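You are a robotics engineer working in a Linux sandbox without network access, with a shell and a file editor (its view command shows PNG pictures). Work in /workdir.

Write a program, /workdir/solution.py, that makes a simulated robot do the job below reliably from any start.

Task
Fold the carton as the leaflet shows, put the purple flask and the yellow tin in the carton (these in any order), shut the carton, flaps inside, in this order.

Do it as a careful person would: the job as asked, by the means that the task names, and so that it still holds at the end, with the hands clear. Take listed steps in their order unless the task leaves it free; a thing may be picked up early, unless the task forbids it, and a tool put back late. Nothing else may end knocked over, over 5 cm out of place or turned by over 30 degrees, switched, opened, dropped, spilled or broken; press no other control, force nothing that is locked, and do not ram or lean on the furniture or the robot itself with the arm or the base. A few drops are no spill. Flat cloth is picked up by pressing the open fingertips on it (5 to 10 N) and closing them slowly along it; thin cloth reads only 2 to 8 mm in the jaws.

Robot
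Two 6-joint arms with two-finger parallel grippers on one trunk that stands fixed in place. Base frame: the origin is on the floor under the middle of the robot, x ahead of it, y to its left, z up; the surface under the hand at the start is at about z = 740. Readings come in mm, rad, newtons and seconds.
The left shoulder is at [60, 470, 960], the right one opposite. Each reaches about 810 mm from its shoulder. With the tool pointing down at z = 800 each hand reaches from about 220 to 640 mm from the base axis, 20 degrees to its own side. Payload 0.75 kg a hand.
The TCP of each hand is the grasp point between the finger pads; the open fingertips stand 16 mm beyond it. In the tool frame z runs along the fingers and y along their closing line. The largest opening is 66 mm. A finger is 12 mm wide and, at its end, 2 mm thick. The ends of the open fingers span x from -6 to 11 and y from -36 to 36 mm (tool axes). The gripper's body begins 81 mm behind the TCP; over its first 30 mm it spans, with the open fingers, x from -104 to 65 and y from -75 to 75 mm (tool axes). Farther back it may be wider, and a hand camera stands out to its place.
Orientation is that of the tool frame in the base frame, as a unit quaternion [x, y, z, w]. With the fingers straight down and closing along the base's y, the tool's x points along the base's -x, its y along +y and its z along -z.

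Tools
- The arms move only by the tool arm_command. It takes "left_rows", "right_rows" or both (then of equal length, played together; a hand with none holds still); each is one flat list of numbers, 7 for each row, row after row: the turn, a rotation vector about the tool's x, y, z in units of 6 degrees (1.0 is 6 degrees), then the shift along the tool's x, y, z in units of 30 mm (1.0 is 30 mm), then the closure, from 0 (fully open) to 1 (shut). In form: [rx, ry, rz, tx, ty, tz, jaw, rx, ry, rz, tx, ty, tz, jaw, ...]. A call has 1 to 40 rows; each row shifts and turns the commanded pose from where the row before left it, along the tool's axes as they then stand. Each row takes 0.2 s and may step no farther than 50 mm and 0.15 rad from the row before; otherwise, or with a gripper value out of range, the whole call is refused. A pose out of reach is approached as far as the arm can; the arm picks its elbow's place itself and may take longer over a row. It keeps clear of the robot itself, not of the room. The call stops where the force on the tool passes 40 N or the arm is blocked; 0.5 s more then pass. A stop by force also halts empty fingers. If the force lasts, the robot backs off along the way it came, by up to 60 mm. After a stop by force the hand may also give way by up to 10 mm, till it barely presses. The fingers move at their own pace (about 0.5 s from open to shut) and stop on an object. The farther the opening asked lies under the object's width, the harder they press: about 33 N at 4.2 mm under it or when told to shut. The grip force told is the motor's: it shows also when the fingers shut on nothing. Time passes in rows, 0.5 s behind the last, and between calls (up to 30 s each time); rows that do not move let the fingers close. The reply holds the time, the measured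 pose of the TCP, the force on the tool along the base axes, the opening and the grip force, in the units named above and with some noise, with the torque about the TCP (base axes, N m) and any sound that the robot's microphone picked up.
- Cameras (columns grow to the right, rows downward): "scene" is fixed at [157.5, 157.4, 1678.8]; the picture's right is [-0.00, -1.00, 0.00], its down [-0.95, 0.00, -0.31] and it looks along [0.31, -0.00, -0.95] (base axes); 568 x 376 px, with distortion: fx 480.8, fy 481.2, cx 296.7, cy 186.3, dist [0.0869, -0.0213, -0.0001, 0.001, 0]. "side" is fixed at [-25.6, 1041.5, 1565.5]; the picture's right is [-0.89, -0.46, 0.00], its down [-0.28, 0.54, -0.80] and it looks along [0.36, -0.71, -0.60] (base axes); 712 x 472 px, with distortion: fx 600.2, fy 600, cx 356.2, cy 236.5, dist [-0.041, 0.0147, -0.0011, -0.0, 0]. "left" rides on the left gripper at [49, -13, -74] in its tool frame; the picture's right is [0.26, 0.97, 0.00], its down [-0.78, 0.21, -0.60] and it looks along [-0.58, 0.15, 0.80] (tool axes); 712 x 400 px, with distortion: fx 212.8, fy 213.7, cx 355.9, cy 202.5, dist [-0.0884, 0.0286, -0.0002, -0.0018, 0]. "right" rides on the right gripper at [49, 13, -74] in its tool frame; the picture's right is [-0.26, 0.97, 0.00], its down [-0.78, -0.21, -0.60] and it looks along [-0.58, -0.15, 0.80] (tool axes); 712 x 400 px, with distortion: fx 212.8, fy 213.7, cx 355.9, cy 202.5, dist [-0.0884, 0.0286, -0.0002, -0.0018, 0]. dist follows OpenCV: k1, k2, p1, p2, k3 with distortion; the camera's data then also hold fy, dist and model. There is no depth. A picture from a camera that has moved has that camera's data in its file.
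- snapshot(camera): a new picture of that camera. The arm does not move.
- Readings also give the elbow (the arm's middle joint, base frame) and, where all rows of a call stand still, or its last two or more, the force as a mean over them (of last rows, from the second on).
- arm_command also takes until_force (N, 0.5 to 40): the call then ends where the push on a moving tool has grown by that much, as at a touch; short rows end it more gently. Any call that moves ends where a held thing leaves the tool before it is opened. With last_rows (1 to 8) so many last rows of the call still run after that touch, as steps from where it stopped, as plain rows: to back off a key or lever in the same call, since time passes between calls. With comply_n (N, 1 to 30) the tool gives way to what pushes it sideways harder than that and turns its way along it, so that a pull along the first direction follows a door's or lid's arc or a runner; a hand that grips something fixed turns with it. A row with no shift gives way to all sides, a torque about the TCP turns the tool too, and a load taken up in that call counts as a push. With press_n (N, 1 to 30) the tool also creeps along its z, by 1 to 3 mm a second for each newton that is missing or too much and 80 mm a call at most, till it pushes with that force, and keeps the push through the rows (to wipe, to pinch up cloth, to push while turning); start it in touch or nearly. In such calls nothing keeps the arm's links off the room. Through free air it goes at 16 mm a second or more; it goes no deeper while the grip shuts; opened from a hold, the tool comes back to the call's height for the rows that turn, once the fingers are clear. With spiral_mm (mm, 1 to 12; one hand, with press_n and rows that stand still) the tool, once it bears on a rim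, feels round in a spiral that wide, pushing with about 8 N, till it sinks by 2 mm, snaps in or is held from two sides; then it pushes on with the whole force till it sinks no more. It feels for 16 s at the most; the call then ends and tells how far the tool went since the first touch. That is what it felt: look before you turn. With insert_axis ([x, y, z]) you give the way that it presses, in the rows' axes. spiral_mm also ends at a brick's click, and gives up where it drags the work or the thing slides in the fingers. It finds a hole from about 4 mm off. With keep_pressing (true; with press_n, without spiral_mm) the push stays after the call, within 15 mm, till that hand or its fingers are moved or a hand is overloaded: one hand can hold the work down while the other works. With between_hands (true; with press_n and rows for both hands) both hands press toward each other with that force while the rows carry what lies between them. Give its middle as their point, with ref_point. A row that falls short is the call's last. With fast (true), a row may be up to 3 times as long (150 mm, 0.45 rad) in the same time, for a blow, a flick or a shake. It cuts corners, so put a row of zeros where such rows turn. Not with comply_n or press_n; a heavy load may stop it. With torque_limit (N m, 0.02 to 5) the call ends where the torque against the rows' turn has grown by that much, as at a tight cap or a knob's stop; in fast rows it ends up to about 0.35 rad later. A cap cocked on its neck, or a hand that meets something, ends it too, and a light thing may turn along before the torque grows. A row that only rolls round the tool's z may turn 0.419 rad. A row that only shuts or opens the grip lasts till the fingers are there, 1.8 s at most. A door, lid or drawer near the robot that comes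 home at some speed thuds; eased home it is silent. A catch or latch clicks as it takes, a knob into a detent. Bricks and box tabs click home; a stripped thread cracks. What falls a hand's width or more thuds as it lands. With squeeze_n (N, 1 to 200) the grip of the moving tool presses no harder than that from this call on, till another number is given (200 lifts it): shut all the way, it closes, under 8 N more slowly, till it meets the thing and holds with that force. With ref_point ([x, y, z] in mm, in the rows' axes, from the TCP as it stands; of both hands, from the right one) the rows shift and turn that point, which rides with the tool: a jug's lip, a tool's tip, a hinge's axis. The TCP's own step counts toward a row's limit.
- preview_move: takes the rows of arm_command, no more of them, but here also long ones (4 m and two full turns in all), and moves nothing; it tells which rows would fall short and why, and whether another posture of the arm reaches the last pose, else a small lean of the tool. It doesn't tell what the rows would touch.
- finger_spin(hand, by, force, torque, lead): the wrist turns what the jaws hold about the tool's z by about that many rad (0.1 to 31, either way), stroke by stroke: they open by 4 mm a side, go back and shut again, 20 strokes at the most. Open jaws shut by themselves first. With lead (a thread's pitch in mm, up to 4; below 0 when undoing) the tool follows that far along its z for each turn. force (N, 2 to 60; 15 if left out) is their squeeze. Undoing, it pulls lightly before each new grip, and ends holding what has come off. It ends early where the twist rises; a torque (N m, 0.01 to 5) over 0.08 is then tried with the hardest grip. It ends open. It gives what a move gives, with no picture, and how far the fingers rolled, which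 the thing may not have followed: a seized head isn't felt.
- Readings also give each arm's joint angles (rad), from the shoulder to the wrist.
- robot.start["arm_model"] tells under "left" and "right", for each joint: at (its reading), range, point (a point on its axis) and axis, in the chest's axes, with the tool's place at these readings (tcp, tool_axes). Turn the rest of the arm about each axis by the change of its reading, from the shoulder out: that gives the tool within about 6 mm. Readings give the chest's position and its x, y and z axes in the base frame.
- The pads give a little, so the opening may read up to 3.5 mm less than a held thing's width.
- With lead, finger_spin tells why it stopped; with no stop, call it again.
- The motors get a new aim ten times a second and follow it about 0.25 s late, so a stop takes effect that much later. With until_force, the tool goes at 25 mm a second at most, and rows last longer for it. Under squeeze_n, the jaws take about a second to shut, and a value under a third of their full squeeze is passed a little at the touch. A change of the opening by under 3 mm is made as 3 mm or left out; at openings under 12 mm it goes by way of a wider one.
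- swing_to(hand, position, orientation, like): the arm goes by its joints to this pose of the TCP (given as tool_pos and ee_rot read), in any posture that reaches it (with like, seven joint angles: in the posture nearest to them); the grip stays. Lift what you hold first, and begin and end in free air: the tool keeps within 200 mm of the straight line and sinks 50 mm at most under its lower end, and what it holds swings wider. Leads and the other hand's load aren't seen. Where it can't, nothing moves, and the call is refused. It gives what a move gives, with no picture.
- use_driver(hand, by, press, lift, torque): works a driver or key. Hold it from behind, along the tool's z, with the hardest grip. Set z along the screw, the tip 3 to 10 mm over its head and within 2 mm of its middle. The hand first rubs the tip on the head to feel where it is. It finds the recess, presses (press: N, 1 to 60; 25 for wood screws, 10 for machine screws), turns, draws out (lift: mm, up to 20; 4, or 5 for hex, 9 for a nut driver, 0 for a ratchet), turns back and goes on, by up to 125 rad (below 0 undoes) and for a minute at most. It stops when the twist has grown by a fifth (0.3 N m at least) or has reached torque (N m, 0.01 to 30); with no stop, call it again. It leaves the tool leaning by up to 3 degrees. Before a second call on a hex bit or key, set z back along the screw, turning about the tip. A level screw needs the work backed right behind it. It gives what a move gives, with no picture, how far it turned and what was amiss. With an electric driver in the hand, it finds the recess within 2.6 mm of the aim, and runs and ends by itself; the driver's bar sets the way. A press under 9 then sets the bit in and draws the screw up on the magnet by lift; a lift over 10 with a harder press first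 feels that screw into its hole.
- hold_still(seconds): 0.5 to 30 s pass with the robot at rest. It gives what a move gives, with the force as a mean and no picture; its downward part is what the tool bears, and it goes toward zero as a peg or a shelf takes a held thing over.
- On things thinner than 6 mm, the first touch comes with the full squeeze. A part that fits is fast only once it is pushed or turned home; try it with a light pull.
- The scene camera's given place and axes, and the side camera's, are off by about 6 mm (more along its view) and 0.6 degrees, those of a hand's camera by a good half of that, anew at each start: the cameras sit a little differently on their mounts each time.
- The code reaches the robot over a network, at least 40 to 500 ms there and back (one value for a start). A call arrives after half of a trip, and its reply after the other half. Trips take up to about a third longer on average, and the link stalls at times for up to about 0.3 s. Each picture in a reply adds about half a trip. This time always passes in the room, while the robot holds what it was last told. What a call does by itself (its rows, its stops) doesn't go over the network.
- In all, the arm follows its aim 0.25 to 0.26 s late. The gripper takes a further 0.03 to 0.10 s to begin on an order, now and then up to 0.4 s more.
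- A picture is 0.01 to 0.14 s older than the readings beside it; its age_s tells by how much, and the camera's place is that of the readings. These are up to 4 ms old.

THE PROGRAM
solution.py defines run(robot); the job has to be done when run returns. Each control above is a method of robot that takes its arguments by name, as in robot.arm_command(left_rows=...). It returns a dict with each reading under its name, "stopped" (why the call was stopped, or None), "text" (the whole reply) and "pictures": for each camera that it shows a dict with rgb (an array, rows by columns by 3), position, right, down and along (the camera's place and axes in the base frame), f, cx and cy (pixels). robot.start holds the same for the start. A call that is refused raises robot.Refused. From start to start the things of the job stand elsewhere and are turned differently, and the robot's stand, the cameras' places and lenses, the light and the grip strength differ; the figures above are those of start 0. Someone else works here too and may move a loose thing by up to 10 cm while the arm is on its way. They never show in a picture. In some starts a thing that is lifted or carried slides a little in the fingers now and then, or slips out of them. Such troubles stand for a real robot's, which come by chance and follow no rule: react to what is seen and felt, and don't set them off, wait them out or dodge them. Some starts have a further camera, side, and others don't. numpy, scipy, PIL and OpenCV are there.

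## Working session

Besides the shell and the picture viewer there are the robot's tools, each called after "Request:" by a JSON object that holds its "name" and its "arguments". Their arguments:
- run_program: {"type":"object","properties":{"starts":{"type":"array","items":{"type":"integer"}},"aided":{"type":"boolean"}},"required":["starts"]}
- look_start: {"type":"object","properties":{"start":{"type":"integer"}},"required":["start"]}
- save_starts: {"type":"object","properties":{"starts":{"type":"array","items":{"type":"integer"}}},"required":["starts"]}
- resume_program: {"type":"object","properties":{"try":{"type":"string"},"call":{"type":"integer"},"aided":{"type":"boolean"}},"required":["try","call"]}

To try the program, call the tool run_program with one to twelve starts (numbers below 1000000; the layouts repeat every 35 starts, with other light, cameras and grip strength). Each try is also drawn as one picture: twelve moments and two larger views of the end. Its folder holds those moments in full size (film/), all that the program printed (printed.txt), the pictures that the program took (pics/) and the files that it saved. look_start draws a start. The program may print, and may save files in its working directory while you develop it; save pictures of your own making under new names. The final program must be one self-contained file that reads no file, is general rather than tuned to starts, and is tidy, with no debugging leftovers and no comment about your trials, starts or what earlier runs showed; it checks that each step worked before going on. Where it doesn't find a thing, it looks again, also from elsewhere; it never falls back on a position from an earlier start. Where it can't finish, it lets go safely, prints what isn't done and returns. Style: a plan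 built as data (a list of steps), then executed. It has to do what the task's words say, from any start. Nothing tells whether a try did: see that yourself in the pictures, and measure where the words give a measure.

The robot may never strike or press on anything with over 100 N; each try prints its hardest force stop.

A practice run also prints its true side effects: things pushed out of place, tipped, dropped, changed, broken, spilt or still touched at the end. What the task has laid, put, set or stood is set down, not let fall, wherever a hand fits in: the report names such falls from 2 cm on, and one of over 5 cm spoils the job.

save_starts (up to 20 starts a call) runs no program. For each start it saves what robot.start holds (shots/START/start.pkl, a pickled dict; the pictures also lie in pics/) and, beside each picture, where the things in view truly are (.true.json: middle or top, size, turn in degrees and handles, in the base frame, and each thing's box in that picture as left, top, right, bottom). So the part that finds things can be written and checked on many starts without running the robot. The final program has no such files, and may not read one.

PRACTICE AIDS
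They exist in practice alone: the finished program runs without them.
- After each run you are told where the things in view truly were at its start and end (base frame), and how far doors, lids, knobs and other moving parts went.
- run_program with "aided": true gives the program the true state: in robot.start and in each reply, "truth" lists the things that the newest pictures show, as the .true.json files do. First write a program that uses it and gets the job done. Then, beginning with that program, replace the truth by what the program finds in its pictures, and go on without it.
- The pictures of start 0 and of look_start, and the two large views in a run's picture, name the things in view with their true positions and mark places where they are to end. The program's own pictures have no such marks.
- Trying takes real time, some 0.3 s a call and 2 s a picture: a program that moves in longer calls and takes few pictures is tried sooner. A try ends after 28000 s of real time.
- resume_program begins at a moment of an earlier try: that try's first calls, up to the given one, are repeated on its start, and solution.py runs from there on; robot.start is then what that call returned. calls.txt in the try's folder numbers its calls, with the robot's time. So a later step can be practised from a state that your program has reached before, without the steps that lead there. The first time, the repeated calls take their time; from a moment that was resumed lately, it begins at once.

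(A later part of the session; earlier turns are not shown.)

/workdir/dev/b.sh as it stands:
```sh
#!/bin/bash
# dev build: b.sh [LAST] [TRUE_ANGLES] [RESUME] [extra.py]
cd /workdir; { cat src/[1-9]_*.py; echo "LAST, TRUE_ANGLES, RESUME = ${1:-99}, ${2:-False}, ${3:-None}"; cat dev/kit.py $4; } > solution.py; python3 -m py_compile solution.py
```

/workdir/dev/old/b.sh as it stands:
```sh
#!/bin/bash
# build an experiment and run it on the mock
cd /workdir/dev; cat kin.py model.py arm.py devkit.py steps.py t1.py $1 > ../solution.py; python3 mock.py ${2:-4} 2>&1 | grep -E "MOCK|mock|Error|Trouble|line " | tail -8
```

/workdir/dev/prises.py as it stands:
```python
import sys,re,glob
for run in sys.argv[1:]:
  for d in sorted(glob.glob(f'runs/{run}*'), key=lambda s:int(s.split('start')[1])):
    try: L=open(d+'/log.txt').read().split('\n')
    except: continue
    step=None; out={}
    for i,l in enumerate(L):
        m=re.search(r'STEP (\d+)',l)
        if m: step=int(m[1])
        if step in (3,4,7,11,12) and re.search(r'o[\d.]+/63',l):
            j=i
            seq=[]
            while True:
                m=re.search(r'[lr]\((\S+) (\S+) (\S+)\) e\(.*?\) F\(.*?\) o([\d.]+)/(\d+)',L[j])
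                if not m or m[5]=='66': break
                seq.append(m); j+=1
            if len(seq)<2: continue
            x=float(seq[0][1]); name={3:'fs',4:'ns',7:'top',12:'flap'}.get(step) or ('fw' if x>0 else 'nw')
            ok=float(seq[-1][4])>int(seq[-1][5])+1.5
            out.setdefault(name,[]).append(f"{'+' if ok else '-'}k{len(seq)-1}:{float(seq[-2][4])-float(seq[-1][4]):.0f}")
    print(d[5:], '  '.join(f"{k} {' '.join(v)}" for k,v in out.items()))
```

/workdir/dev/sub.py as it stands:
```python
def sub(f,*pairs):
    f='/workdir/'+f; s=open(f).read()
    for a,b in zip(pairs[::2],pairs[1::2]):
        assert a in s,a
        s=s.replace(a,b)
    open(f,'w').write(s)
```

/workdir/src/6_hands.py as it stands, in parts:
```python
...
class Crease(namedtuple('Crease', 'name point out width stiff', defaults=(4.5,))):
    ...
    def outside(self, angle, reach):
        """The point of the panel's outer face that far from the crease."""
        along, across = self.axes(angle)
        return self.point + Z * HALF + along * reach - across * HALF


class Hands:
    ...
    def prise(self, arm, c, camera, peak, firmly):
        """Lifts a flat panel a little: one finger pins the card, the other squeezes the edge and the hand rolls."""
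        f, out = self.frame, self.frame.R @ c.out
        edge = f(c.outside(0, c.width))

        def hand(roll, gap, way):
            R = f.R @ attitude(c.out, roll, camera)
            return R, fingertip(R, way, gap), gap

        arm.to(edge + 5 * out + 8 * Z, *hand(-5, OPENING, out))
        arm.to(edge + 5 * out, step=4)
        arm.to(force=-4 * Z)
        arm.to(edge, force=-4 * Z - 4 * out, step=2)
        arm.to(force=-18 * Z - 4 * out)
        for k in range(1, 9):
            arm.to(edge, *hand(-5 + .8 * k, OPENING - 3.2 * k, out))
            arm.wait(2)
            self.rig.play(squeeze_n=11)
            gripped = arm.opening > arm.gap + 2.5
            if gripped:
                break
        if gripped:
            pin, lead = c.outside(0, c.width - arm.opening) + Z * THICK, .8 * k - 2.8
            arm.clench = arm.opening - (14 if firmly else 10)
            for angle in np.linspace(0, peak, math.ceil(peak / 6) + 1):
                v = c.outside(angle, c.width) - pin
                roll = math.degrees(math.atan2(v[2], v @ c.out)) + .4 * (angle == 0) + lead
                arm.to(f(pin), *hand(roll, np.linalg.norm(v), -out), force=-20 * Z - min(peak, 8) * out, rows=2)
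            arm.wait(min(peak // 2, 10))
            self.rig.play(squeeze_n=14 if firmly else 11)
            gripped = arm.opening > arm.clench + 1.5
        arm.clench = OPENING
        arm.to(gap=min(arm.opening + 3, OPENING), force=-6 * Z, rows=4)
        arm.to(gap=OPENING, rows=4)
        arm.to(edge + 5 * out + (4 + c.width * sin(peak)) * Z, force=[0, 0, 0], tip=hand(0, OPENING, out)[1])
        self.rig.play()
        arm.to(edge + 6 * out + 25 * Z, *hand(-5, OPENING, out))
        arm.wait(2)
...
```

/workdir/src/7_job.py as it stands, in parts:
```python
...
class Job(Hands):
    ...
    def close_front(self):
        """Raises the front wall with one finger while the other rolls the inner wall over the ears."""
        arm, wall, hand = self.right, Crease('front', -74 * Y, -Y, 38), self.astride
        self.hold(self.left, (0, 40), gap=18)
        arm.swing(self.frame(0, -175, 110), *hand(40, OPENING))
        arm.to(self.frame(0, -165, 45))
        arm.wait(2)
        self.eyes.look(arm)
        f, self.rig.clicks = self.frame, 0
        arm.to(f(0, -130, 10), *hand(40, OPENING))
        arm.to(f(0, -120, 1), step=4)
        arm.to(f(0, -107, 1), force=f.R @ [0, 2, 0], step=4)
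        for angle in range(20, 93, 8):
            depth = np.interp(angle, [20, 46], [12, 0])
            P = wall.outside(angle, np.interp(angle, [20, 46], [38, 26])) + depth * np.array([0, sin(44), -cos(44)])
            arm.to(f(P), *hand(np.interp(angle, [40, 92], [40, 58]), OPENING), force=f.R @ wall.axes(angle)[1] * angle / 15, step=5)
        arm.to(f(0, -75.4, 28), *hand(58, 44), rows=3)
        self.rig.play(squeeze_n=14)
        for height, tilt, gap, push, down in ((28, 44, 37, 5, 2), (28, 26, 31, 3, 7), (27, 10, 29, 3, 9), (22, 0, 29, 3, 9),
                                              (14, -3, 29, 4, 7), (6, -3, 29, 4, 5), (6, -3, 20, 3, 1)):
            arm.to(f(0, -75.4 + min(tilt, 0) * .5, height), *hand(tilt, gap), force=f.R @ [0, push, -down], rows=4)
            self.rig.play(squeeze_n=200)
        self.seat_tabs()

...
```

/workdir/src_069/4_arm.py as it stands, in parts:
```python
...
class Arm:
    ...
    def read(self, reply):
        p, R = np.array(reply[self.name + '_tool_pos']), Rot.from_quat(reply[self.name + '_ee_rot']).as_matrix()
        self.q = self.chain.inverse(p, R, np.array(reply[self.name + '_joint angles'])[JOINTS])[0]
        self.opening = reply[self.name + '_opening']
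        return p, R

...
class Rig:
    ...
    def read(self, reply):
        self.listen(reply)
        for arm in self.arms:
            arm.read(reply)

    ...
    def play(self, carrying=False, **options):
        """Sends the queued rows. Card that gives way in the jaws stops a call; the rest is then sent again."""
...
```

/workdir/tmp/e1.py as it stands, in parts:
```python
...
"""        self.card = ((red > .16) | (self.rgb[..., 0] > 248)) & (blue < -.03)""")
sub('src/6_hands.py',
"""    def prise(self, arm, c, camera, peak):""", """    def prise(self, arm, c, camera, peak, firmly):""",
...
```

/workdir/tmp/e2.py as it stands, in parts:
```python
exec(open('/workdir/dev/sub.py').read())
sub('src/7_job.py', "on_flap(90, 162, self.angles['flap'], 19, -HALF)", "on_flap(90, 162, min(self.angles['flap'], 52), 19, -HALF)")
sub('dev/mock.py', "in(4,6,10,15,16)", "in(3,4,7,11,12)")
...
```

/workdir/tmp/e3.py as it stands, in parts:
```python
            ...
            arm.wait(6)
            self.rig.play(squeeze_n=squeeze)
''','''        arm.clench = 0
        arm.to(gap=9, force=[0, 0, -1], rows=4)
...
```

```bash
cd /workdir; for d in runs/069_* runs/084_*; do echo -n "$d "; awk '/STEP .* bend the inner/,/raise the front wall/' $d/log.txt | grep -B1 -m1 -E "inner=[12][0-9]" | sed -E 's/^[0-9]+ [0-9]+s +//; s/carton=[^ ]*//; s/F\([^)]*\)//' | tr '\n' '|' | cut -c1-170; echo; done; python3 dev/prises.py 084
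```

```text
runs/069_start1 r(-2 -153 1) e(-2 1 1)  o55.4/50   |r(-1 -95 5) e(-1 4 2)  o49.3/45   top=31 inner=15 |

runs/069_start10 r(-2 -152 0) e(-2 2 0)  o54.8/50   |r(-1 -96 3) e(-1 3 1)  o47.0/45   inner=13 top=32 |

runs/069_start11 r(0 -155 -1) e(0 -1 -1)  o55.9/53   |r(-1 -94 3) e(-1 4 -0)  o48.2/46   inner=14 top=29 |

runs/069_start12 r(-0 -153 -0) e(-0 1 -0)  o54.4/50   |r(-1 -96 3) e(-1 3 -0)  o49.2/44   top=32 inner=15 PEAK32|

runs/069_start13 r(2 -153 1) e(2 1 1)  o51.5/47  top=2 |r(0 -103 4) e(0 -0 1)  o43.7/42   inner=15 top=30 PEAK31|

runs/069_start14 r(-3 -150 -0) e(-3 4 -0)  o55.5/50   |r(-3 -93 2) e(-3 5 -0)  o49.5/46   top=32 inner=15 PEAK32|

runs/069_start2 r(-1 -154 1) e(-1 0 1)  o55.8/53   |r(-1 -94 4) e(-1 4 1)  o50.4/46   inner=14 top=32 PEAK34|

runs/069_start5 r(-0 -152 1) e(-0 2 1)  o55.7/50   |r(1 -93 4) e(1 6 1)  o51.2/46   inner=15 top=33 |

runs/069_start6 r(-1 -154 0) e(-1 -0 0)  o55.2/50   |r(-1 -97 2) e(-1 1 -0)  o47.7/45   top=32 inner=14 PEAK32|

runs/069_start7 r(-2 -153 1) e(-2 1 1)  o55.4/50   |r(-2 -95 3) e(-2 4 1)  o48.6/45   top=41 inner=14 PEAK32|

runs/069_start8 r(-3 -153 -1) e(-3 1 -1)  o56.0/53   |r(-3 -98 3) e(-3 -0 -0)  o48.1/46   top=31 inner=13 PEAK30|

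runs/069_start9 r(-1 -150 -0) e(-1 4 -0)  o55.8/53   |r(-1 -94 4) e(-1 5 1)  o51.0/46  inner=15 top=32 |

runs/084_start0 r(-2 -155 -0) e(-2 -1 -0)  o57.3/53   |r(-1 -93 3) e(-1 3 1)  o51.9/47   inner=14 top=33 PEAK30|

runs/084_start12 r(-3 -154 1) e(-3 0 1)  o52.6/50   |r(-4 -100 3) e(-4 1 0)  o47.2/43   top=32 inner=15 PEAK33|

runs/084_start13 r(1 -154 2) e(1 -0 2)  o52.5/47  top=2 |r(-2 -100 4) e(-2 1 1)  o44.7/42   inner=25 top=21 PEAK32|

runs/084_start14 r(-2 -152 -0) e(-2 2 -0)  o55.8/53   |r(-2 -95 3) e(-2 3 -0)  o49.8/46   top=31 inner=15 PEAK32|

runs/084_start15 r(-3 -152 -0) e(-3 2 -0)  o54.6/50   |r(-2 -97 4) e(-2 3 1)  o46.9/45   top=31 inner=14 |

runs/084_start16 r(-1 -152 1) e(-1 2 1)  o55.7/50   |r(-0 -96 4) e(-0 3 1)  o49.0/46   top=34 inner=13 |

runs/084_start17 r(-1 -154 -0) e(-1 -0 -0)  o54.1/50   |r(-1 -97 3) e(-1 3 1)  o48.1/44   top=31 inner=15 |

runs/084_start18 r(-2 -152 -0) e(-2 2 -0)  o56.2/53   |r(1 -96 3) e(1 2 1)  o49.0/46   top=32 inner=13 |

runs/084_start19 r(-1 -153 0) e(-1 1 0)  o56.1/53   |r(-0 -93 4) e(-0 5 1)  o51.0/46   inner=16 top=30 |

runs/084_start3 r(-2 -152 0) e(-2 2 0)  o54.9/50   |r(-2 -96 3) e(-2 3 0)  o46.8/45   inner=14 top=30 |

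runs/084_start4 r(1 -152 1) e(1 2 1)  o53.6/50  top=2 |r(2 -97 4) e(2 3 1)  o48.8/44   inner=15 top=33 PEAK31|

runs/084_start7 r(0 -153 1) e(0 1 1)  o55.1/50   |r(-0 -96 4) e(-0 3 1)  o48.9/45   top=31 inner=15 |

084_start0 fs +k4:3  ns +k5:2  top +k4:5  fw +k4:0 +k5:12  nw +k5:1 +k5:4  flap +k5:3
084_start3 fs +k4:2  ns +k5:4  top +k5:8  fw +k5:0 +k5:10  nw +k5:0 +k4:2  flap +k5:2
084_start4 fs +k4:2  ns +k6:2  top +k5:5  fw -k7:3 -k7:3 -k7:3 -k7:3 -k7:3 -k7:3 +k4:0 +k4:12  nw +k5:1 +k5:4 +k5:1 +k4:6  flap +k5:3
084_start7 fs -k4:10 +k4:5  ns +k5:2  top +k5:6  fw -k7:4 -k7:4 -k7:4 -k7:4 -k7:4 -k7:4 +k4:0 -k4:17 +k4:10  nw +k4:0 +k5:2  flap +k3:6
084_start12 fs +k4:2  ns +k6:2  top +k5:5  fw +k4:0 +k4:11  nw +k4:0 +k5:4  flap +k4:2
084_start13 fs -k5:10 +k4:3  ns +k5:2  top +k6:8
084_start14 fs +k4:6  ns +k4:2 +k5:4  top +k4:6  fw +k4:0 +k4:11  nw +k5:0 +k5:4  flap +k4:3
084_start15 fs +k4:8  ns +k5:3  top +k5:8  fw +k4:0 -k4:16 +k4:11  nw +k4:0 +k4:3  flap +k4:3
084_start16 fs +k4:5  ns +k6:3  top +k5:7  fw +k4:0 +k4:11  nw +k5:1 +k5:4  flap +k5:3
084_start17 fs +k4:2  ns +k5:2 +k6:5  top +k5:6  fw +k4:0 +k4:10  nw +k6:1 +k6:2  flap +k5:3
084_start18 fs +k4:4  ns +k5:2  top +k4:7  fw +k5:0 +k4:11  nw +k4:0 +k5:4  flap +k5:3
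084_start19 fs +k5:2  ns +k4:2  top +k4:5  fw +k4:0 -k4:14 +k4:12  nw +k4:0 +k4:3  flap +k5:4 +k5:6
```

```bash
cd /workdir; for s in 3 16 19; do echo "== $s"; awk '/STEP 8/,/STEP 10/' runs/084_start$s/log.txt | cut -c1-170; done
```

```text
== 3
177 574s STEP 8 raise the front wall and roll it over the ears
178 580s   l(0 40 51) e(0 0 1) F(1 -2 -1) o17.7/18   
179 580s   look left (301.1 -66.1 -0.2) err(1.1 -4.1 -0.2) 41/2 tw(0.4 0.2 -0.2)
180 587s   l(-2 40 2) e(-2 -0 -0) F(0 2 -18) o17.7/18 r(-1 -165 46) e(-1 -0 1) F(-0 0 1) o66.0/66  carton=300,-61,741,0,0 
181 587s   look right (302.4 -63.8 -0.3) err(2.4 -2.8 -0.3) 140/6 tw(-0.1 0.3 0.6)
182 594s   r(-1 -73 29) e(-1 2 1) F(-1 2 1) o43.8/44  ffear=99 top=57 front=91 nfear=99 
183 596s   r(-2 -73 27) e(-2 2 -1) F(-1 -0 3) o36.3/37  top=64 
184 598s   r(-2 -74 26) e(-2 1 -2) F(-0 -1 -2) o30.6/31  inner=8 top=86 fside=89 nside=89 nfear=102 
185 599s   r(-1 -75 26) e(-1 1 -1) F(-1 -0 -5) o30.3/29  inner=14 top=97 fside=92 nside=92 nfear=98 
186 601s   r(-1 -74 21) e(-1 1 -1) F(-0 2 -7) o28.8/29  ffear=95 inner=33 top=99 nfear=95 
187 603s   r(0 -74 15) e(0 2 1) F(-0 2 -7) o29.1/29  inner=43 
188 604s   r(1 -74 8) e(1 3 2) F(-1 3 -7) o29.4/29  inner=47 
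189 607s    ! arm_command stopped in row 4 (right hand): the held thing left the tool; the commanded pose is now the measured one
192 609s   r(1 -75 7) e(1 2 1) F(-1 1 1) o18.6/20  carton=299,-59,741,0,0 ffear=89 inner=86 top=80 fside=88 nside=88 front=88 nfear=89 
193 611s   r(0 -59 7) e(0 7 1) F(0 -5 -4) o18.0/17  inner=94 top=75 
194 612s    ! arm_command stopped in row 2 (right hand): the held thing left the tool; the commanded pose is now the measured one
196 614s    ! swing_to heard: click, click
197 616s   r(-0 -64 6) e(-0 2 0) F(0 -2 -5) o14.7/14  inner=98 top=81 
198 618s   r(-0 -65 6) e(-0 1 0) F(0 -3 -3) o11.4/11   
199 620s   r(-0 -65 6) e(-0 1 -0) F(0 -3 -3) o9.9/8  inner=100 front=91 
200 624s   r(-0 -65 5) e(-0 1 -1) F(0 -3 -3) o11.4/11  inner=98 top=83 
201 625s   r(-1 -65 4) e(-1 1 -2) F(-1 -4 2) o15.3/14   
203 642s   r(-0 -59 134) e(-0 1 -1) F(-0 -1 1) o66.0/66  inner=95 
204 642s   look right (299.3 -65.1 -0.5) err(0.3 -6.1 -0.5) 68/0 tw(0.5 -0.2 0.1)
204 642s   measure front 91.5 true 89
205 647s STEP 9 lock the tabs
206 650s   r(1 -67 102) e(1 2 2) F(1 1 -5) o60.0/60   
207 650s   look right (298.7 -61.4 -0.8) err(-0.3 -2.4 -0.8) 207/0 tw(0.1 -0.2 0.6)
208 659s STEP 10 make room for the lid
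== 16
172 563s STEP 8 raise the front wall and roll it over the ears
173 568s   l(-1 41 48) e(-1 1 -2) F(1 -1 1) o18.0/18   
174 568s   look left (366.2 -37.2 1.1) err(-1.8 -4.2 0.1) 46/5 tw(-0.2 0.3 -0.8)
175 575s   l(1 40 3) e(1 0 -0) F(-2 3 -16) o18.0/18 r(1 -165 45) e(1 0 0) F(-2 -2 3) o66.0/66  carton=368,-32,741,1,0 
176 575s   look right (363.3 -39.1 1.1) err(-4.7 -7.1 0.1) 146/3 tw(-0.3 -0.8 -1.9)
177 582s   r(5 -69 39) e(5 6 11) F(-0 5 -7) o43.0/44  carton=369,-28,741,2,0 front=85 top=63 nfear=92 
178 583s   r(2 -70 37) e(2 5 9) F(2 5 -10) o38.2/37  top=61 
179 585s   r(2 -74 36) e(2 1 8) F(3 8 -17) o30.2/31  front=79 top=76 nfear=90 
180 587s   r(2 -70 36) e(2 5 9) F(0 1 -15) o30.2/29  nside=84 ffear=96 front=86 top=79 inner=8 nfear=101 
181 588s   r(2 -67 36) e(2 9 14) F(1 1 -20) o30.2/29  fside=88 nside=88 ffear=102 front=90 top=84 nfear=108 
182 590s   r(2 -66 36) e(2 11 22) F(4 5 -27) o30.5/29  inner=10 PEAK39
183 591s    ! arm_command stopped in row 2 (right hand): the force on the tool passed its limit at 40 N (the readings are from after the stop); the commanded pose is now 
183 591s   r(2 -70 37) e(2 7 31) F(9 10 -38) o39.6/29  top=86 inner=8 
183 591s   >> Trouble with "raise the front wall and roll it over the ears": a move was cut short: stopped in row 2 (right hand): the force on the tool passed its limit a
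186 595s   l(5 46 4) e(0 -0 1) F(1 -2 -2) o28.3/28 r(3 -64 40) e(1 1 3) F(0 1 -3) o40.8/41  carton=370,-15,741,2,0 ffear=93 front=86 top=88 inner=5 nfear=98 
187 603s    carton=368,16,742,2,0 
188 603s   look scene (365.3 12.2 1.5) err(-2.7 -3.8 -0.5) 311/28 tw(0.0 0.0 0.0)
188 603s   spot scene carton (365.3 12.2 1.5) err(-2.7 -3.8 -0.5)
189 608s   r(2 -61 137) e(2 -1 2) F(-1 1 -1) o66.0/66  fside=84 nside=82 ffear=89 front=51 top=61 inner=2 nfear=90 
190 608s   look right (365.8 11.2 1.6) err(-2.2 -4.8 -0.4) 79/1 tw(-0.2 -0.0 -0.0)
190 608s   measure front 51.0 true 51
191 618s   l(-3 41 50) e(-3 1 -0) F(1 -1 1) o17.5/18   
192 618s   look left (365.2 12.5 1.6) err(-2.8 -3.5 -0.4) 54/0 tw(-0.5 0.2 -0.6)
193 624s   l(0 41 3) e(0 1 -0) F(-0 -0 -19) o17.5/18 r(1 -166 46) e(1 -1 1) F(2 4 -3) o66.0/66   
194 624s   look right (362.9 10.2 1.4) err(-4.1 -6.8 -0.6) 77/0 tw(-0.1 -0.6 -1.4)
195 632s   r(-3 -72 30) e(-3 3 2) F(1 5 -2) o44.4/44  carton=367,18,741,2,0 ffear=93 front=88 top=56 nfear=94 
196 633s   r(-4 -73 26) e(-4 3 -2) F(0 1 0) o38.4/37  front=86 top=64 
197 635s   r(-4 -74 27) e(-4 1 -1) F(0 0 -5) o31.0/31  fside=87 nside=87 front=85 top=85 inner=8 
198 636s   r(-3 -73 28) e(-3 2 1) F(-1 -1 -6) o28.1/29  fside=91 nside=91 ffear=94 front=87 top=97 inner=11 
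199 638s   r(-2 -72 27) e(-2 3 5) F(0 1 -9) o28.3/29  inner=24 
200 640s   r(-3 -72 15) e(-3 5 1) F(-1 -1 -4) o28.8/29  ffear=92 front=89 top=99 inner=43 nfear=92 
201 641s   r(-2 -72 10) e(-2 5 4) F(1 2 -8) o28.8/29  inner=47 
202 643s   r(-1 -71 9) e(-1 6 3) F(-1 -2 -1) o22.3/20  ffear=90 top=97 inner=59 nfear=89 
203 646s   r(-2 -55 10) e(-2 11 4) F(-0 -7 -4) o18.7/17  fside=88 nside=88 top=81 inner=84 
204 648s   r(-2 -58 10) e(-2 8 4) F(1 -4 -6) o15.6/14  top=73 inner=97 
205 649s    ! arm_command stopped in row 1 (right hand): the held thing left the tool; the commanded pose is now the measured one
208 653s   r(-2 -63 11) e(-2 3 5) F(2 -2 -8) o9.6/11  front=91 top=70 inner=110 
209 655s   r(-2 -62 11) e(-2 3 5) F(2 -2 -8) o10.1/8   
210 657s   r(-1 -62 5) e(-1 3 -1) F(-1 -4 -2) o11.8/11  top=73 inner=108 
211 659s   r(-1 -63 4) e(-1 3 -2) F(-2 -6 3) o16.1/14  top=78 inner=103 
212 661s   r(-2 -63 6) e(-2 3 0) F(-0 -4 -3) o15.6/17   
213 663s   r(-2 -63 6) e(-2 3 0) F(-0 -4 -1) o15.6/14   
214 665s   r(-2 -63 6) e(-2 3 0) F(-0 -4 -1) o12.5/11   
215 667s   r(-2 -63 6) e(-2 3 0) F(-1 -5 -1) o11.8/8   
216 669s   r(-2 -63 6) e(-2 3 0) F(0 -4 -2) o12.5/11  top=79 inner=101 
217 671s    ! arm_command heard: click, click
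217 671s   r(-2 -64 2) e(-2 2 -4) F(-2 -6 4) o14.9/14  carton=365,17,742,1,0 top=81 inner=99 
219 688s   r(-0 -59 134) e(-0 1 -1) F(-2 -3 2) o65.8/66  inner=97 
220 688s   look right (362.2 10.6 0.9) err(-2.8 -6.4 -0.1) 69/0 tw(-0.1 -0.3 -0.3)
220 688s   measure front 91.5 true 89
221 693s STEP 9 lock the tabs
222 697s   r(1 -65 100) e(1 4 -0) F(-1 -3 1) o59.8/60   
223 697s   look right (362.5 13.7 0.9) err(-2.5 -3.3 -0.1) 209/0 tw(0.2 -0.4 0.5)
224 706s STEP 10 make room for the lid
== 19
161 529s STEP 8 raise the front wall and roll it over the ears
162 534s   l(-5 38 51) e(-5 -2 1) F(3 0 -1) o17.7/18   
163 534s   look left (299.3 30.9 -0.2) err(0.3 -4.1 -0.2) 34/2 tw(-0.1 0.4 -0.4)
164 541s   l(-4 37 3) e(-4 -3 -0) F(0 6 -14) o17.7/18 r(0 -165 44) e(0 0 -1) F(-2 -4 2) o66.0/66   
165 541s   look right (298.4 32.3 -0.3) err(-0.6 -2.7 -0.3) 190/2 tw(0.4 0.4 0.8)
166 548s   r(0 -72 31) e(0 3 3) F(0 5 -3) o44.2/44  nfear=98 top=58 front=91 ffear=97 
167 549s   r(-0 -73 28) e(-0 2 -0) F(-3 -4 3) o37.1/37  carton=299,36,741,0,0 
168 551s   r(0 -75 27) e(0 1 -1) F(-1 -0 -5) o32.3/31  nside=87 inner=9 nfear=100 top=81 fside=87 ffear=100 
169 552s   r(1 -73 29) e(1 2 2) F(-1 1 -9) o29.2/29  nside=90 inner=20 top=87 fside=90 
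170 554s   r(0 -74 23) e(0 2 1) F(-0 2 -10) o29.2/29  inner=34 nfear=94 top=98 ffear=94 
171 556s   r(1 -73 18) e(1 4 4) F(0 3 -11) o28.2/29  inner=42 
172 557s   r(2 -73 12) e(2 4 6) F(1 5 -12) o28.6/29  inner=49 
173 559s   r(2 -73 10) e(2 3 4) F(-2 -2 0) o22.1/20  inner=61 nfear=89 top=96 front=88 ffear=89 
174 561s   r(2 -57 12) e(2 8 6) F(-1 -7 -5) o18.0/17  nside=88 inner=89 top=78 fside=88 
175 562s    ! arm_command stopped in row 2 (right hand): the held thing left the tool; the commanded pose is now the measured one
178 566s   r(1 -62 9) e(1 3 3) F(-1 -4 -3) o15.0/14  inner=107 top=70 
179 567s    ! arm_command stopped in row 5 (right hand): the held thing left the tool; the commanded pose is now the measured one
182 570s   r(1 -64 8) e(1 2 2) F(-0 -3 -5) o10.5/11  inner=102 top=79 front=90 
183 572s   r(1 -64 8) e(1 2 2) F(-0 -3 -5) o9.9/8   
184 574s    ! arm_command heard: click, click
184 574s   r(1 -64 5) e(1 2 -1) F(-1 -4 -2) o11.6/11  inner=100 top=81 
185 576s   r(0 -64 5) e(0 2 -1) F(-1 -3 -2) o15.6/14   
188 594s   r(0 -60 134) e(0 0 -1) F(-2 -3 3) o65.6/66  inner=98 
189 594s   look right (297.5 31.6 -0.4) err(-2.5 -5.4 -0.4) 59/0 tw(0.2 -0.2 -0.1)
189 594s   measure front 91.5 true 89
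190 599s STEP 9 lock the tabs
191 603s   r(-3 -66 100) e(-3 3 0) F(0 -3 2) o59.5/60   
192 603s   look right (297.6 34.5 -0.5) err(-2.4 -2.5 -0.5) 179/5 tw(-0.2 -0.1 0.0)
193 612s STEP 10 make room for the lid
```

```bash
cd /workdir; cp -r src src_084b; python3 - <<'E'
exec(open('/workdir/dev/sub.py').read())
sub('src/7_job.py',"(14, -3, 29, 4, 7), (6, -3, 29, 4, 5), (6, -3, 20, 3, 1)):","(16, -3, 29, 4, 7), (14, -3, 22, 4, 7), (12, -3, 17, 4, 5), (6, -3, 17, 3, 3)):")
E
cat > tmp/one.py <<'E'
TRIES=1
E
dev/b.sh 9 False "('084',8)" tmp/one.py
```

```text
(no output)
```

Request:
{"name": "resume_program", "arguments": {"try": "084_start13", "call": 178, "aided": true}}

```text
start 13: the program ran to its end; ended at 674 s after 39 calls; force stops 0; side effects: none; picture: runs/085_start13/film.png
truly, at the start (base frame, mm): carton middle [298.0, -48.0, 741.0], turned 6.0 degrees; purple flask middle [490.0, 155.0, 753.0], turned 147.0 degrees; carton inside top [298.0, -46.0, 743.0], turned 6.0 degrees; yellow tin middle [498.0, -147.0, 753.0], turned -19.0 degrees; carton inner wall middle [312.0, -185.0, 741.0], turned to 0.0 degrees (shut 90.0, open 0.0); carton wall top middle [310.0, -163.0, 741.0], turned to 0.0 degrees (shut 90.0, open 0.0); carton front wall middle [307.0, -141.0, 741.0], turned to -0.0 degrees (shut 90.0, open 0.0); carton right front ear middle [407.0, -132.0, 741.0], turned to 0.0 degrees (shut 90.0, open 0.0); carton back wall middle [289.0, 45.0, 741.0], turned to -0.0 degrees (shut 90.0, open 0.0); carton lid middle [280.0, 132.0, 741.0], turned to 0.0 degrees (shut 90.0, open 0.0); battery cell middle [351.0, -372.0, 752.0], turned -90.0 degrees; carton left back ear middle [189.0, 34.0, 741.0], turned to 0.0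 degrees (shut 90.0, open 0.0); carton right back ear middle [388.0, 54.0, 741.0], turned to 0.0 degrees (shut 90.0, open 0.0); carton left lid wing middle [189.0, 126.0, 741.0], turned to 0.0 degrees (shut 90.0, open 0.0); carton right lid wing middle [370.0, 144.0, 741.0], turned to 0.0 degrees (shut 90.0, open 0.0); carton left front ear middle [208.0, -152.0, 741.0], turned to 0.0 degrees (shut 90.0, open 0.0)
truly, at the end (base frame, mm): carton middle [355.0, -40.0, 741.0], turned 0.0 degrees; purple flask middle [539.0, 155.0, 753.0], turned -180.0 degrees; carton inside top [355.0, -38.0, 743.0], turned 0.0 degrees; yellow tin middle [529.0, -227.0, 753.0], turned -19.0 degrees; orange roller middle [322.0, -440.0, 755.0], turned -180.0 degrees; orange roller middle [376.0, -440.0, 755.0], turned 0.0 degrees; battery cell middle [351.0, -372.0, 752.0], turned -90.0 degrees; orange roller middle [434.0, -440.0, 755.0], turned -180.0 degrees; brass pinion middle [225.0, -510.0, 750.0], turned 90.0 degrees; blue gear middle [225.0, -445.0, 750.0], turned 90.0 degrees; parts board middle [405.0, -400.0, 743.0], turned -90.0 degrees; turntable base middle [389.0, -595.0, 764.0], turned -90.0 degrees; purple t-shirt middle [384.0, 609.0, 758.0], its own corners (two of the hem, then the upper outer ends) [[167.0, 724.0, 742.0], [217.0, 427.0, 742.0], [482.0, 364.0, 743.0], [499.0, 753.0, 748.0]], the middle of its top edge [551.0, 617.0, 747.0], 34% lying open; large gear middle [225.0, -365.0, 752.0], turned 90.0 degrees; orange roller middle [490.0, -440.0, 755.0], turned -180.0 degrees; battery cell middle [461.0, -372.0, 752.0], turned -90.0 degrees
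truly, parts that move: carton inner wall turns from 90 (shut) to 0 (open) degrees: 0 at the start, 0 to 132.5 on the way, 75.5 at the end; carton wall top turns from 90 (shut) to 0 (open) degrees: 0 at the start, -0.1 to 59.6 on the way, 33.4 at the end; carton front wall turns from 90 (shut) to 0 (open) degrees: -0 at the start, -0.2 to 90.9 on the way, 52.6 at the end; carton right front ear turns from 90 (shut) to 0 (open) degrees: 0 at the start, -18.9 to 143.7 on the way, 83.7 at the end; carton back wall turns from 90 (shut) to 0 (open) degrees: -0 at the start, -0.4 to 0.5 on the way, 0.1 at the end; carton lid turns from 90 (shut) to 0 (open) degrees: 0 at the start, -0.3 to 0 on the way, -0.2 at the end; carton left back ear turns from 90 (shut) to 0 (open) degrees: 0 at the start, -16.3 to 154.7 on the way, 90.5 at the end; carton right back ear turns from 90 (shut) to 0 (open) degrees: 0 at the start, -18.9 to 154 on the way, 90 at the end
Trouble with "raise the front wall and roll it over the ears": the front rests at 50 degrees
FAILED 8 raise the front wall and roll it over the ears
END carton=355,-40,741,0,0 pflask=539,155,753,-180,0 ytin=529,-227,753,-19,0 inner=76 top=33 front=53 ffear=84 nbear=90 fbear=90 nfear=87 fside=83 nside=83
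```

```bash
cd /workdir; cut -c1-170 runs/085_start13/log.txt; diff -r src src_084b
```

```text
178 0s STEP 8 raise the front wall and roll it over the ears
179 586s   l(-3 40 47) e(-3 0 -3) F(-1 3 4) o17.9/18  carton=358,-40,742,1,0 pflask=539,155,753,-180,0 ytin=529,-227,753,-19,0 inner=57 top=12 ffear=84 nbear=91 fbear=90 
180 586s   look left (363.1 -36.5 1.6) err(5.1 3.5 0.6) 67/5 tw(-0.2 0.5 -1.0)
181 593s   l(-0 39 3) e(-0 -1 -0) F(-4 8 -15) o17.9/18 r(1 -168 44) e(1 -3 -1) F(1 4 -1) o66.0/66   
182 593s   look right (360.8 -40.8 1.1) err(2.8 -1.8 0.1) 192/7 tw(-0.8 -0.3 -1.7)
183 600s   r(1 -76 29) e(1 -0 1) F(1 8 -4) o44.7/44  front=76 ffear=87 
184 602s   r(-1 -75 29) e(-1 0 1) F(2 8 -6) o38.7/37  inner=68 top=14 
185 603s   r(-1 -78 26) e(-1 -2 -2) F(0 4 -7) o30.9/31  inner=95 top=20 
186 605s   r(-1 -74 26) e(-1 1 -1) F(-2 -1 -3) o28.3/29  inner=108 front=84 ffear=88 nfear=88 fside=85 nside=85 
187 606s   r(-2 -73 19) e(-2 2 -3) F(-2 -1 -1) o28.3/29  inner=123 front=88 fside=87 nside=87 
188 608s   r(-3 -72 13) e(-3 5 -3) F(-1 -1 0) o28.6/29  carton=358,-38,741,1,0 
189 609s   r(-4 -69 11) e(-4 8 -3) F(-2 -4 2) o22.4/22  inner=132 top=17 front=90 
190 611s   r(-4 -69 12) e(-4 8 -0) F(0 -3 -2) o19.8/17  top=24 
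191 613s   r(-4 -69 10) e(-4 8 4) F(2 -1 -6) o17.9/17  inner=130 top=31 
192 614s    ! arm_command stopped in row 3 (right hand): the held thing left the tool; the commanded pose is now the measured one
195 618s   r(-5 -56 5) e(-5 10 -1) F(1 -7 -1) o18.2/17  inner=127 top=41 fside=88 nside=88 
196 620s   r(-5 -57 5) e(-5 8 -1) F(1 -6 -1) o15.6/14  carton=356,-40,741,1,0 top=46 
197 622s   r(-5 -59 4) e(-5 7 -2) F(1 -6 -0) o12.7/11  inner=124 top=50 
198 624s   r(-5 -62 3) e(-5 4 -3) F(2 -5 -1) o9.9/8  inner=121 top=58 
199 626s   r(-5 -61 2) e(-5 4 -4) F(2 -4 -1) o12.2/11   
200 628s   r(-5 -62 2) e(-5 4 -4) F(0 -6 3) o14.6/14   
201 630s   r(-4 -61 4) e(-4 4 -2) F(1 -5 0) o18.5/17   
202 632s   r(-4 -61 4) e(-4 4 -2) F(2 -4 -3) o15.1/14   
203 635s   r(-5 -62 4) e(-5 4 -2) F(2 -4 -2) o12.2/11  top=59 
204 637s   r(-5 -62 4) e(-5 4 -2) F(2 -4 -2) o11.7/8   
205 639s   r(-5 -61 4) e(-5 4 -2) F(2 -4 -2) o12.2/11  inner=120 
206 641s   r(-5 -62 3) e(-5 4 -3) F(1 -5 1) o15.1/14  inner=123 top=56 
207 643s   r(-5 -62 3) e(-5 4 -3) F(-0 -6 4) o17.7/17   
208 645s   r(-5 -62 3) e(-5 4 -3) F(2 -4 -1) o14.8/14  top=58 
209 647s   r(-5 -62 3) e(-5 4 -3) F(2 -4 -1) o11.4/11  inner=121 
210 649s   r(-5 -62 3) e(-5 4 -3) F(3 -4 -2) o9.4/8   
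211 651s   r(-5 -62 3) e(-5 4 -3) F(3 -3 -3) o11.4/11   
212 653s   r(-5 -62 2) e(-5 4 -4) F(1 -5 2) o15.6/14   
214 669s   r(0 -59 134) e(0 1 -1) F(-0 -1 1) o65.8/66  inner=76 top=33 front=53 ffear=84 nfear=87 fside=83 nside=83 
215 669s   look right (359.0 -38.7 0.9) err(4.0 1.3 0.9) 63/6 tw(0.4 -0.5 -0.2)
215 669s   measure front 49.5 true 53
215 669s   >> Trouble with "raise the front wall and roll it over the ears": the front rests at 50 degrees
215 669s   >> FAILED 8 raise the front wall and roll it over the ears
217 674s   >> END carton=355,-40,741,0,0 pflask=539,155,753,-180,0 ytin=529,-227,753,-19,0 inner=76 top=33 front=53 ffear=84 nbear=90 fbear=90 nfear=87 fside=83 nside=83
diff -r src/7_job.py src_084b/7_job.py
285c285
<                                               (16, -3, 29, 4, 7), (14, -3, 22, 4, 7), (12, -3, 17, 4, 5), (6, -3, 17, 3, 3)):
---
>                                               (14, -3, 29, 4, 7), (6, -3, 29, 4, 5), (6, -3, 20, 3, 1)):
```

```bash
cd /workdir; python3 - <<'E'
exec(open('/workdir/dev/sub.py').read())
sub('src/6_hands.py',"""            self.rig.play(squeeze_n=11)
""","""            self.rig.play(squeeze_n=squeeze)
""",
"""        edge = f(c.outside(0, c.width))
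""","""        edge, squeeze = f(c.outside(0, c.width)), min(2.45 * c.stiff, 11)
""",
"force=-20 * Z - min(peak, 8) * out, rows=2)","force=-20 * Z - min(peak, squeeze - 3) * out, rows=2)",
"self.rig.play(squeeze_n=14 if firmly else 11)","self.rig.play(squeeze_n=squeeze + 3 * firmly)")
E
dev/b.sh 7 False "('084',7)" tmp/one.py
```

```text
(no output)
```

Request:
{"name": "resume_program", "arguments": {"try": "084_start13", "call": 157, "aided": true}}

```text
start 13: the program ran to its end; ended at 580 s after 21 calls; force stops 0; side effects: none; picture: runs/086_start13/film.png
truly, at the start (base frame, mm): carton middle [298.0, -48.0, 741.0], turned 6.0 degrees; purple flask middle [490.0, 155.0, 753.0], turned 147.0 degrees; carton inside top [298.0, -46.0, 743.0], turned 6.0 degrees; yellow tin middle [498.0, -147.0, 753.0], turned -19.0 degrees; carton inner wall middle [312.0, -185.0, 741.0], turned to 0.0 degrees (shut 90.0, open 0.0); carton wall top middle [310.0, -163.0, 741.0], turned to 0.0 degrees (shut 90.0, open 0.0); carton front wall middle [307.0, -141.0, 741.0], turned to -0.0 degrees (shut 90.0, open 0.0); carton right front ear middle [407.0, -132.0, 741.0], turned to 0.0 degrees (shut 90.0, open 0.0); carton back wall middle [289.0, 45.0, 741.0], turned to -0.0 degrees (shut 90.0, open 0.0); carton lid middle [280.0, 132.0, 741.0], turned to 0.0 degrees (shut 90.0, open 0.0); battery cell middle [351.0, -372.0, 752.0], turned -90.0 degrees; carton left back ear middle [189.0, 34.0, 741.0], turned to 0.0 degrees (shut 90.0, open 0.0); carton right back ear middle [388.0, 54.0, 741.0], turned to 0.0 degrees (shut 90.0, open 0.0); carton left lid wing middle [189.0, 126.0, 741.0], turned to 0.0 degrees (shut 90.0, open 0.0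); carton right lid wing middle [370.0, 144.0, 741.0], turned to 0.0 degrees (shut 90.0, open 0.0); carton left front ear middle [208.0, -152.0, 741.0], turned to 0.0 degrees (shut 90.0, open 0.0)
truly, at the end (base frame, mm): carton middle [359.0, -45.0, 742.0], turned 1.0 degrees; purple flask middle [539.0, 155.0, 753.0], turned -180.0 degrees; carton inside top [359.0, -43.0, 743.0], turned 1.0 degrees; yellow tin middle [529.0, -227.0, 753.0], turned -19.0 degrees; orange roller middle [322.0, -440.0, 755.0], turned -180.0 degrees; orange roller middle [376.0, -440.0, 755.0], turned 0.0 degrees; orange roller middle [434.0, -440.0, 755.0], turned -180.0 degrees; battery cell middle [351.0, -372.0, 752.0], turned -90.0 degrees; brass pinion middle [225.0, -510.0, 750.0], turned 90.0 degrees; blue gear middle [225.0, -445.0, 750.0], turned 90.0 degrees; parts board middle [405.0, -400.0, 743.0], turned -90.0 degrees; turntable base middle [389.0, -595.0, 764.0], turned -90.0 degrees; purple t-shirt middle [384.0, 609.0, 758.0], its own corners (two of the hem, then the upper outer ends) [[167.0, 724.0, 742.0], [217.0, 427.0, 742.0], [482.0, 364.0, 743.0], [499.0, 753.0, 748.0]], the middle of its top edge [551.0, 617.0, 747.0], 34% lying open; large gear middle [225.0, -365.0, 752.0], turned 90.0 degrees; orange roller middle [490.0, -440.0, 755.0], turned -180.0 degrees; battery cell middle [461.0, -372.0, 752.0], turned -90.0 degrees
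truly, parts that move: carton inner wall turns from 90 (shut) to 0 (open) degrees: 0 at the start, -1.2 to 14.6 on the way, 1.4 at the end; carton wall top turns from 90 (shut) to 0 (open) degrees: 0 at the start, -0.1 to 100 on the way, 56.6 at the end; carton front wall turns from 90 (shut) to 0 (open) degrees: -0 at the start, -0.2 to 0.3 on the way, 0.2 at the end; carton right front ear turns from 90 (shut) to 0 (open) degrees: 0 at the start, -18.9 to 143.7 on the way, 83.6 at the end; carton back wall turns from 90 (shut) to 0 (open) degrees: -0 at the start, -0.4 to 0.2 on the way, -0.2 at the end; carton lid turns from 90 (shut) to 0 (open) degrees: 0 at the start, -0.2 to 0 on the way, -0.1 at the end; carton left back ear turns from 90 (shut) to 0 (open) degrees: 0 at the start, -16.3 to 154.7 on the way, 90.6 at the end; carton right back ear turns from 90 (shut) to 0 (open) degrees: 0 at the start, -18.9 to 154 on the way, 90 at the end
ok to 8
END carton=359,-45,742,1,0 pflask=539,155,753,-180,0 ytin=529,-227,753,-19,0 top=57 ffear=84 nbear=91 fbear=90 nfear=87 fside=83 nside=83
```

```bash
cd /workdir; cut -c1-170 runs/086_start13/log.txt
```

```text
157 0s STEP 7 bend the inner wall
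158 516s   r(-1 -162 26) e(-1 -2 1) F(0 1 -0) o66.0/66  carton=360,-49,741,0,0 pflask=539,155,753,-180,0 ytin=529,-227,753,-19,0 ffear=84 nbear=91 fbear=90 nfear=87 fside
159 516s   look right (363.6 -45.0 0.7) err(3.6 4.0 0.7) 70/0 tw(-0.7 0.0 -0.7)
160 520s   r(0 -159 1) e(0 -5 1) F(1 7 -20) o63.7/63   
161 521s   r(1 -159 1) e(1 -5 1) F(-0 6 -18) o60.3/60   
162 523s   r(0 -159 1) e(0 -5 1) F(0 6 -19) o58.2/56   
163 524s   r(1 -155 1) e(1 -1 1) F(0 4 -18) o54.3/53   
164 525s   r(0 -154 1) e(0 -0 1) F(-0 3 -17) o53.0/50   
165 532s   r(1 -101 4) e(1 -0 1) F(-1 4 -17) o48.6/43  inner=15 top=33 PEAK32
166 535s   r(1 -154 40) e(1 5 6) F(0 -3 -5) o65.0/66  carton=360,-47,741,0,0 inner=-1 top=13 
167 538s   r(3 -161 28) e(3 -1 3) F(-0 1 -3) o65.5/66   
168 538s   look right (364.1 -44.2 0.9) err(3.1 3.8 0.9) 68/0 tw(-0.6 -0.3 -0.7)
169 544s   l(-3 -79 50) e(-3 -1 -0) F(1 0 1) o29.9/30 r(2 -168 42) e(2 -2 2) F(2 6 -7) o0.0/0   
170 544s   look left (364.5 -44.6 0.8) err(3.5 3.4 0.8) 79/0 tw(-0.1 0.5 -1.2)
171 553s   l(-2 -78 3) e(-2 -0 0) F(1 -5 -20) o29.9/30 r(2 -105 24) e(2 -5 -2) F(2 12 -7) o0.0/0  inner=10 top=95 
172 558s   held top=100
173 562s   l(-2 -78 3) e(-2 0 0) F(1 -0 -20) o29.9/30 r(2 -136 72) e(2 -3 2) F(3 8 -8) o0.0/0  carton=359,-45,742,1,0 inner=1 top=57 
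175 575s   r(2 -111 136) e(2 -1 0) F(0 2 -2) o66.0/66   
176 575s   look right (365.3 -41.2 1.4) err(6.3 3.8 0.4) 73/0 tw(0.3 -0.0 0.6)
176 575s   measure top 55.5 true 57
177 579s   >> ok to 8
178 579s   >> END carton=359,-45,742,1,0 pflask=539,155,753,-180,0 ytin=529,-227,753,-19,0 top=57 ffear=84 nbear=91 fbear=90 nfear=87 fside=83 nside=83
```

```bash
cd /workdir; awk '/STEP 16/,/END/' runs/084_start19/log.txt | cut -c1-220 | head -50
```

```text
351 1095s STEP 16 shut the carton, flaps inside
352 1102s   r(-83 -60 59) e(2 -0 -1) F(-2 -2 2) o24.1/24   
353 1102s   look right (358.1 -29.5 0.7) err(0.1 0.5 -0.3) 187/0 tw(0.7 0.8 0.8)
354 1105s   r(-80 -21 21) e(1 -1 -1) F(-1 -1 -0) o24.1/24   
355 1109s   l(-2 288 19) e(-2 3 -1) F(0 -3 -0) o0.0/0 r(-81 -20 20) e(-0 -0 -2) F(-2 -4 -2) o2.0/0  carton=362,-29,747,1,4 pflask=395,-24,764,1,4 ytin=333,-5,760,-159,4 
357 1118s   l(3 -22 111) e(3 2 2) F(1 -5 -3) o0.0/0  back=91 lid=55 
358 1123s   held pflask=395,-26,763,0,4
359 1124s   r(-80 -19 22) e(1 1 -0) F(-3 -7 5) o2.0/0  carton=363,-28,749,0,4 pflask=396,-24,765,0,4 ytin=335,-4,762,-160,4 
360 1126s   r(-80 -19 22) e(1 1 -0) F(-3 -6 5) o23.8/24  carton=358,-35,741,-1,0 pflask=396,-25,756,0,0 ytin=333,-6,756,-161,0 lid=52 
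361 1134s   l(-0 -28 74) e(-0 2 -2) F(-0 -0 -1) o0.0/0 r(1 -141 95) e(1 -1 -0) F(0 2 -1) o23.8/24  pflask=396,-27,756,0,0 lid=70 
362 1134s   look right (358.2 -36.0 -0.3) err(0.2 -0.0 0.7) 76/0 tw(0.4 1.1 1.5)
363 1141s   l(-1 77 31) e(-1 2 -1) F(1 -3 -1) o0.0/0 r(3 -73 73) e(3 1 0) F(-2 -3 2) o23.8/24  flap=59 
364 1143s   l(-0 77 31) e(-0 1 -1) F(0 -5 -0) o0.0/0 r(4 -63 63) e(4 -2 -1) F(-2 5 -0) o24.5/24  back=88 lid=78 flap=85 
365 1146s   r(3 -63 52) e(3 -0 8) F(2 9 -10) o24.5/24  lid=80 flap=89 
366 1149s    ! arm_command stopped in row 13 (right hand): the force on the tool passed its limit at 40 N (the readings are from after the stop); the commanded pose is now the measured one
366 1149s   l(-2 80 28) e(-2 4 -4) F(-0 -2 2) o0.0/0 r(4 -43 68) e(4 7 27) F(3 3 -28) o23.5/24  carton=360,-34,741,-1,0 pflask=398,-25,756,0,0 ytin=335,-5,756,-160,0 back=85 nbear=89 lid=83 fbear=89 inner=90 top=89 flap=
366 1149s   >> Trouble with "shut the carton, flaps inside": a move was cut short: stopped in row 13 (right hand): the force on the tool passed its limit at 40 N (the readings are from after the stop); the commanded pose
369 1153s   l(-1 80 28) e(0 -0 0) F(0 -1 -0) o9.9/10 r(4 -43 69) e(-1 0 1) F(1 1 -2) o34.0/34  carton=360,-39,741,0,0 pflask=398,-28,756,1,0 ytin=335,-10,756,-160,0 
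371 1160s   look scene (357.6 -40.5 0.3) err(-2.4 -1.5 0.3) 394/0 tw(0.0 0.0 0.0)
371 1160s   spot scene carton (357.6 -40.5 0.3) err(-2.4 -1.5 0.3)
372 1164s   r(1 -19 136) e(1 1 1) F(-1 -2 0) o66.0/66   
373 1164s   look right (356.2 -39.1 0.6) err(-3.8 -0.1 0.6) 46/0 tw(0.5 -0.3 0.0)
373 1164s   measure lid 81.0 true 83
373 1164s   measure far wing 48.0 true 99
373 1164s   measure near wing 64.5 true 94
374 1172s   r(0 -49 103) e(0 3 3) F(1 0 -3) o59.8/60   
375 1172s   look right (358.0 -40.7 0.8) err(-2.0 -1.7 0.8) 227/0 tw(-0.2 0.1 -0.0)
376 1175s    ! arm_command stopped in row 14 (right hand): the force on the tool passed its limit at 44 N (the readings are from after the stop); the commanded pose is now the measured one
376 1175s   r(3 -43 69) e(37 386 -161) F(-87 -439 414) o60.2/66  carton=365,-32,741,0,0 pflask=404,-21,756,1,0 ytin=341,-2,756,-161,0 inner=85 top=94 
376 1175s   >> Trouble with "shut the carton, flaps inside": a move was cut short: stopped in row 14 (right hand): the force on the tool passed its limit at 44 N (the readings are from after the stop); the commanded pose
379 1179s   r(3 -44 70) e(-0 -0 1) F(1 1 -2) o66.0/66  pflask=402,-22,756,1,0 ytin=339,-2,756,-161,0 nside=89 fside=89 
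381 1183s   look scene (362.4 -31.7 -0.4) err(-1.6 0.3 -0.4) 312/0 tw(0.0 0.0 0.0)
381 1183s   spot scene carton (362.4 -31.7 -0.4) err(-1.6 0.3 -0.4)
382 1188s   r(1 -17 137) e(1 3 2) F(-0 -1 -2) o66.0/66   
383 1188s   look right (361.8 -33.0 -0.6) err(-2.2 -1.0 -0.6) 58/0 tw(-0.2 0.3 0.4)
383 1188s   measure lid 78.0 true 83
383 1188s   measure far wing 57.0 true 99
383 1188s   measure near wing 64.5 true 94
384 1195s   r(-3 -50 100) e(-3 2 0) F(0 -2 2) o59.8/60   
385 1195s   look right (362.2 -34.6 -0.1) err(-1.8 -2.6 -0.1) 208/3 tw(0.0 -0.2 -0.0)
386 1198s    ! arm_command stopped in row 8 (right hand): the force on the tool passed its limit at 46 N (the readings are from after the stop); the commanded pose is now the measured one
386 1198s   r(3 -45 69) e(35 390 -161) F(-80 -435 403) o60.2/66  carton=369,-26,741,-1,0 pflask=407,-16,756,0,0 ytin=345,4,756,-161,0 
386 1198s   >> Trouble with "shut the carton, flaps inside": a move was cut short: stopped in row 8 (right hand): the force on the tool passed its limit at 46 N (the readings are from after the stop); the commanded pose 
389 1202s   r(3 -45 70) e(-0 0 0) F(0 0 -1) o66.0/66   
391 1206s   look scene (365.8 -28.7 -0.9) err(-2.2 -2.7 0.1) 330/1 tw(0.0 0.0 0.0)
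391 1206s   spot scene carton (365.8 -28.7 -0.9) err(-2.2 -2.7 0.1)
392 1210s   r(1 -17 135) e(1 3 -0) F(-1 -2 0) o66.0/66   
393 1210s   look right (365.6 -27.4 -1.2) err(-2.4 -1.4 -0.2) 58/0 tw(-0.0 -0.2 0.3)
393 1210s   measure lid 78.0 true 83
393 1210s   measure far wing 57.0 true 99
```

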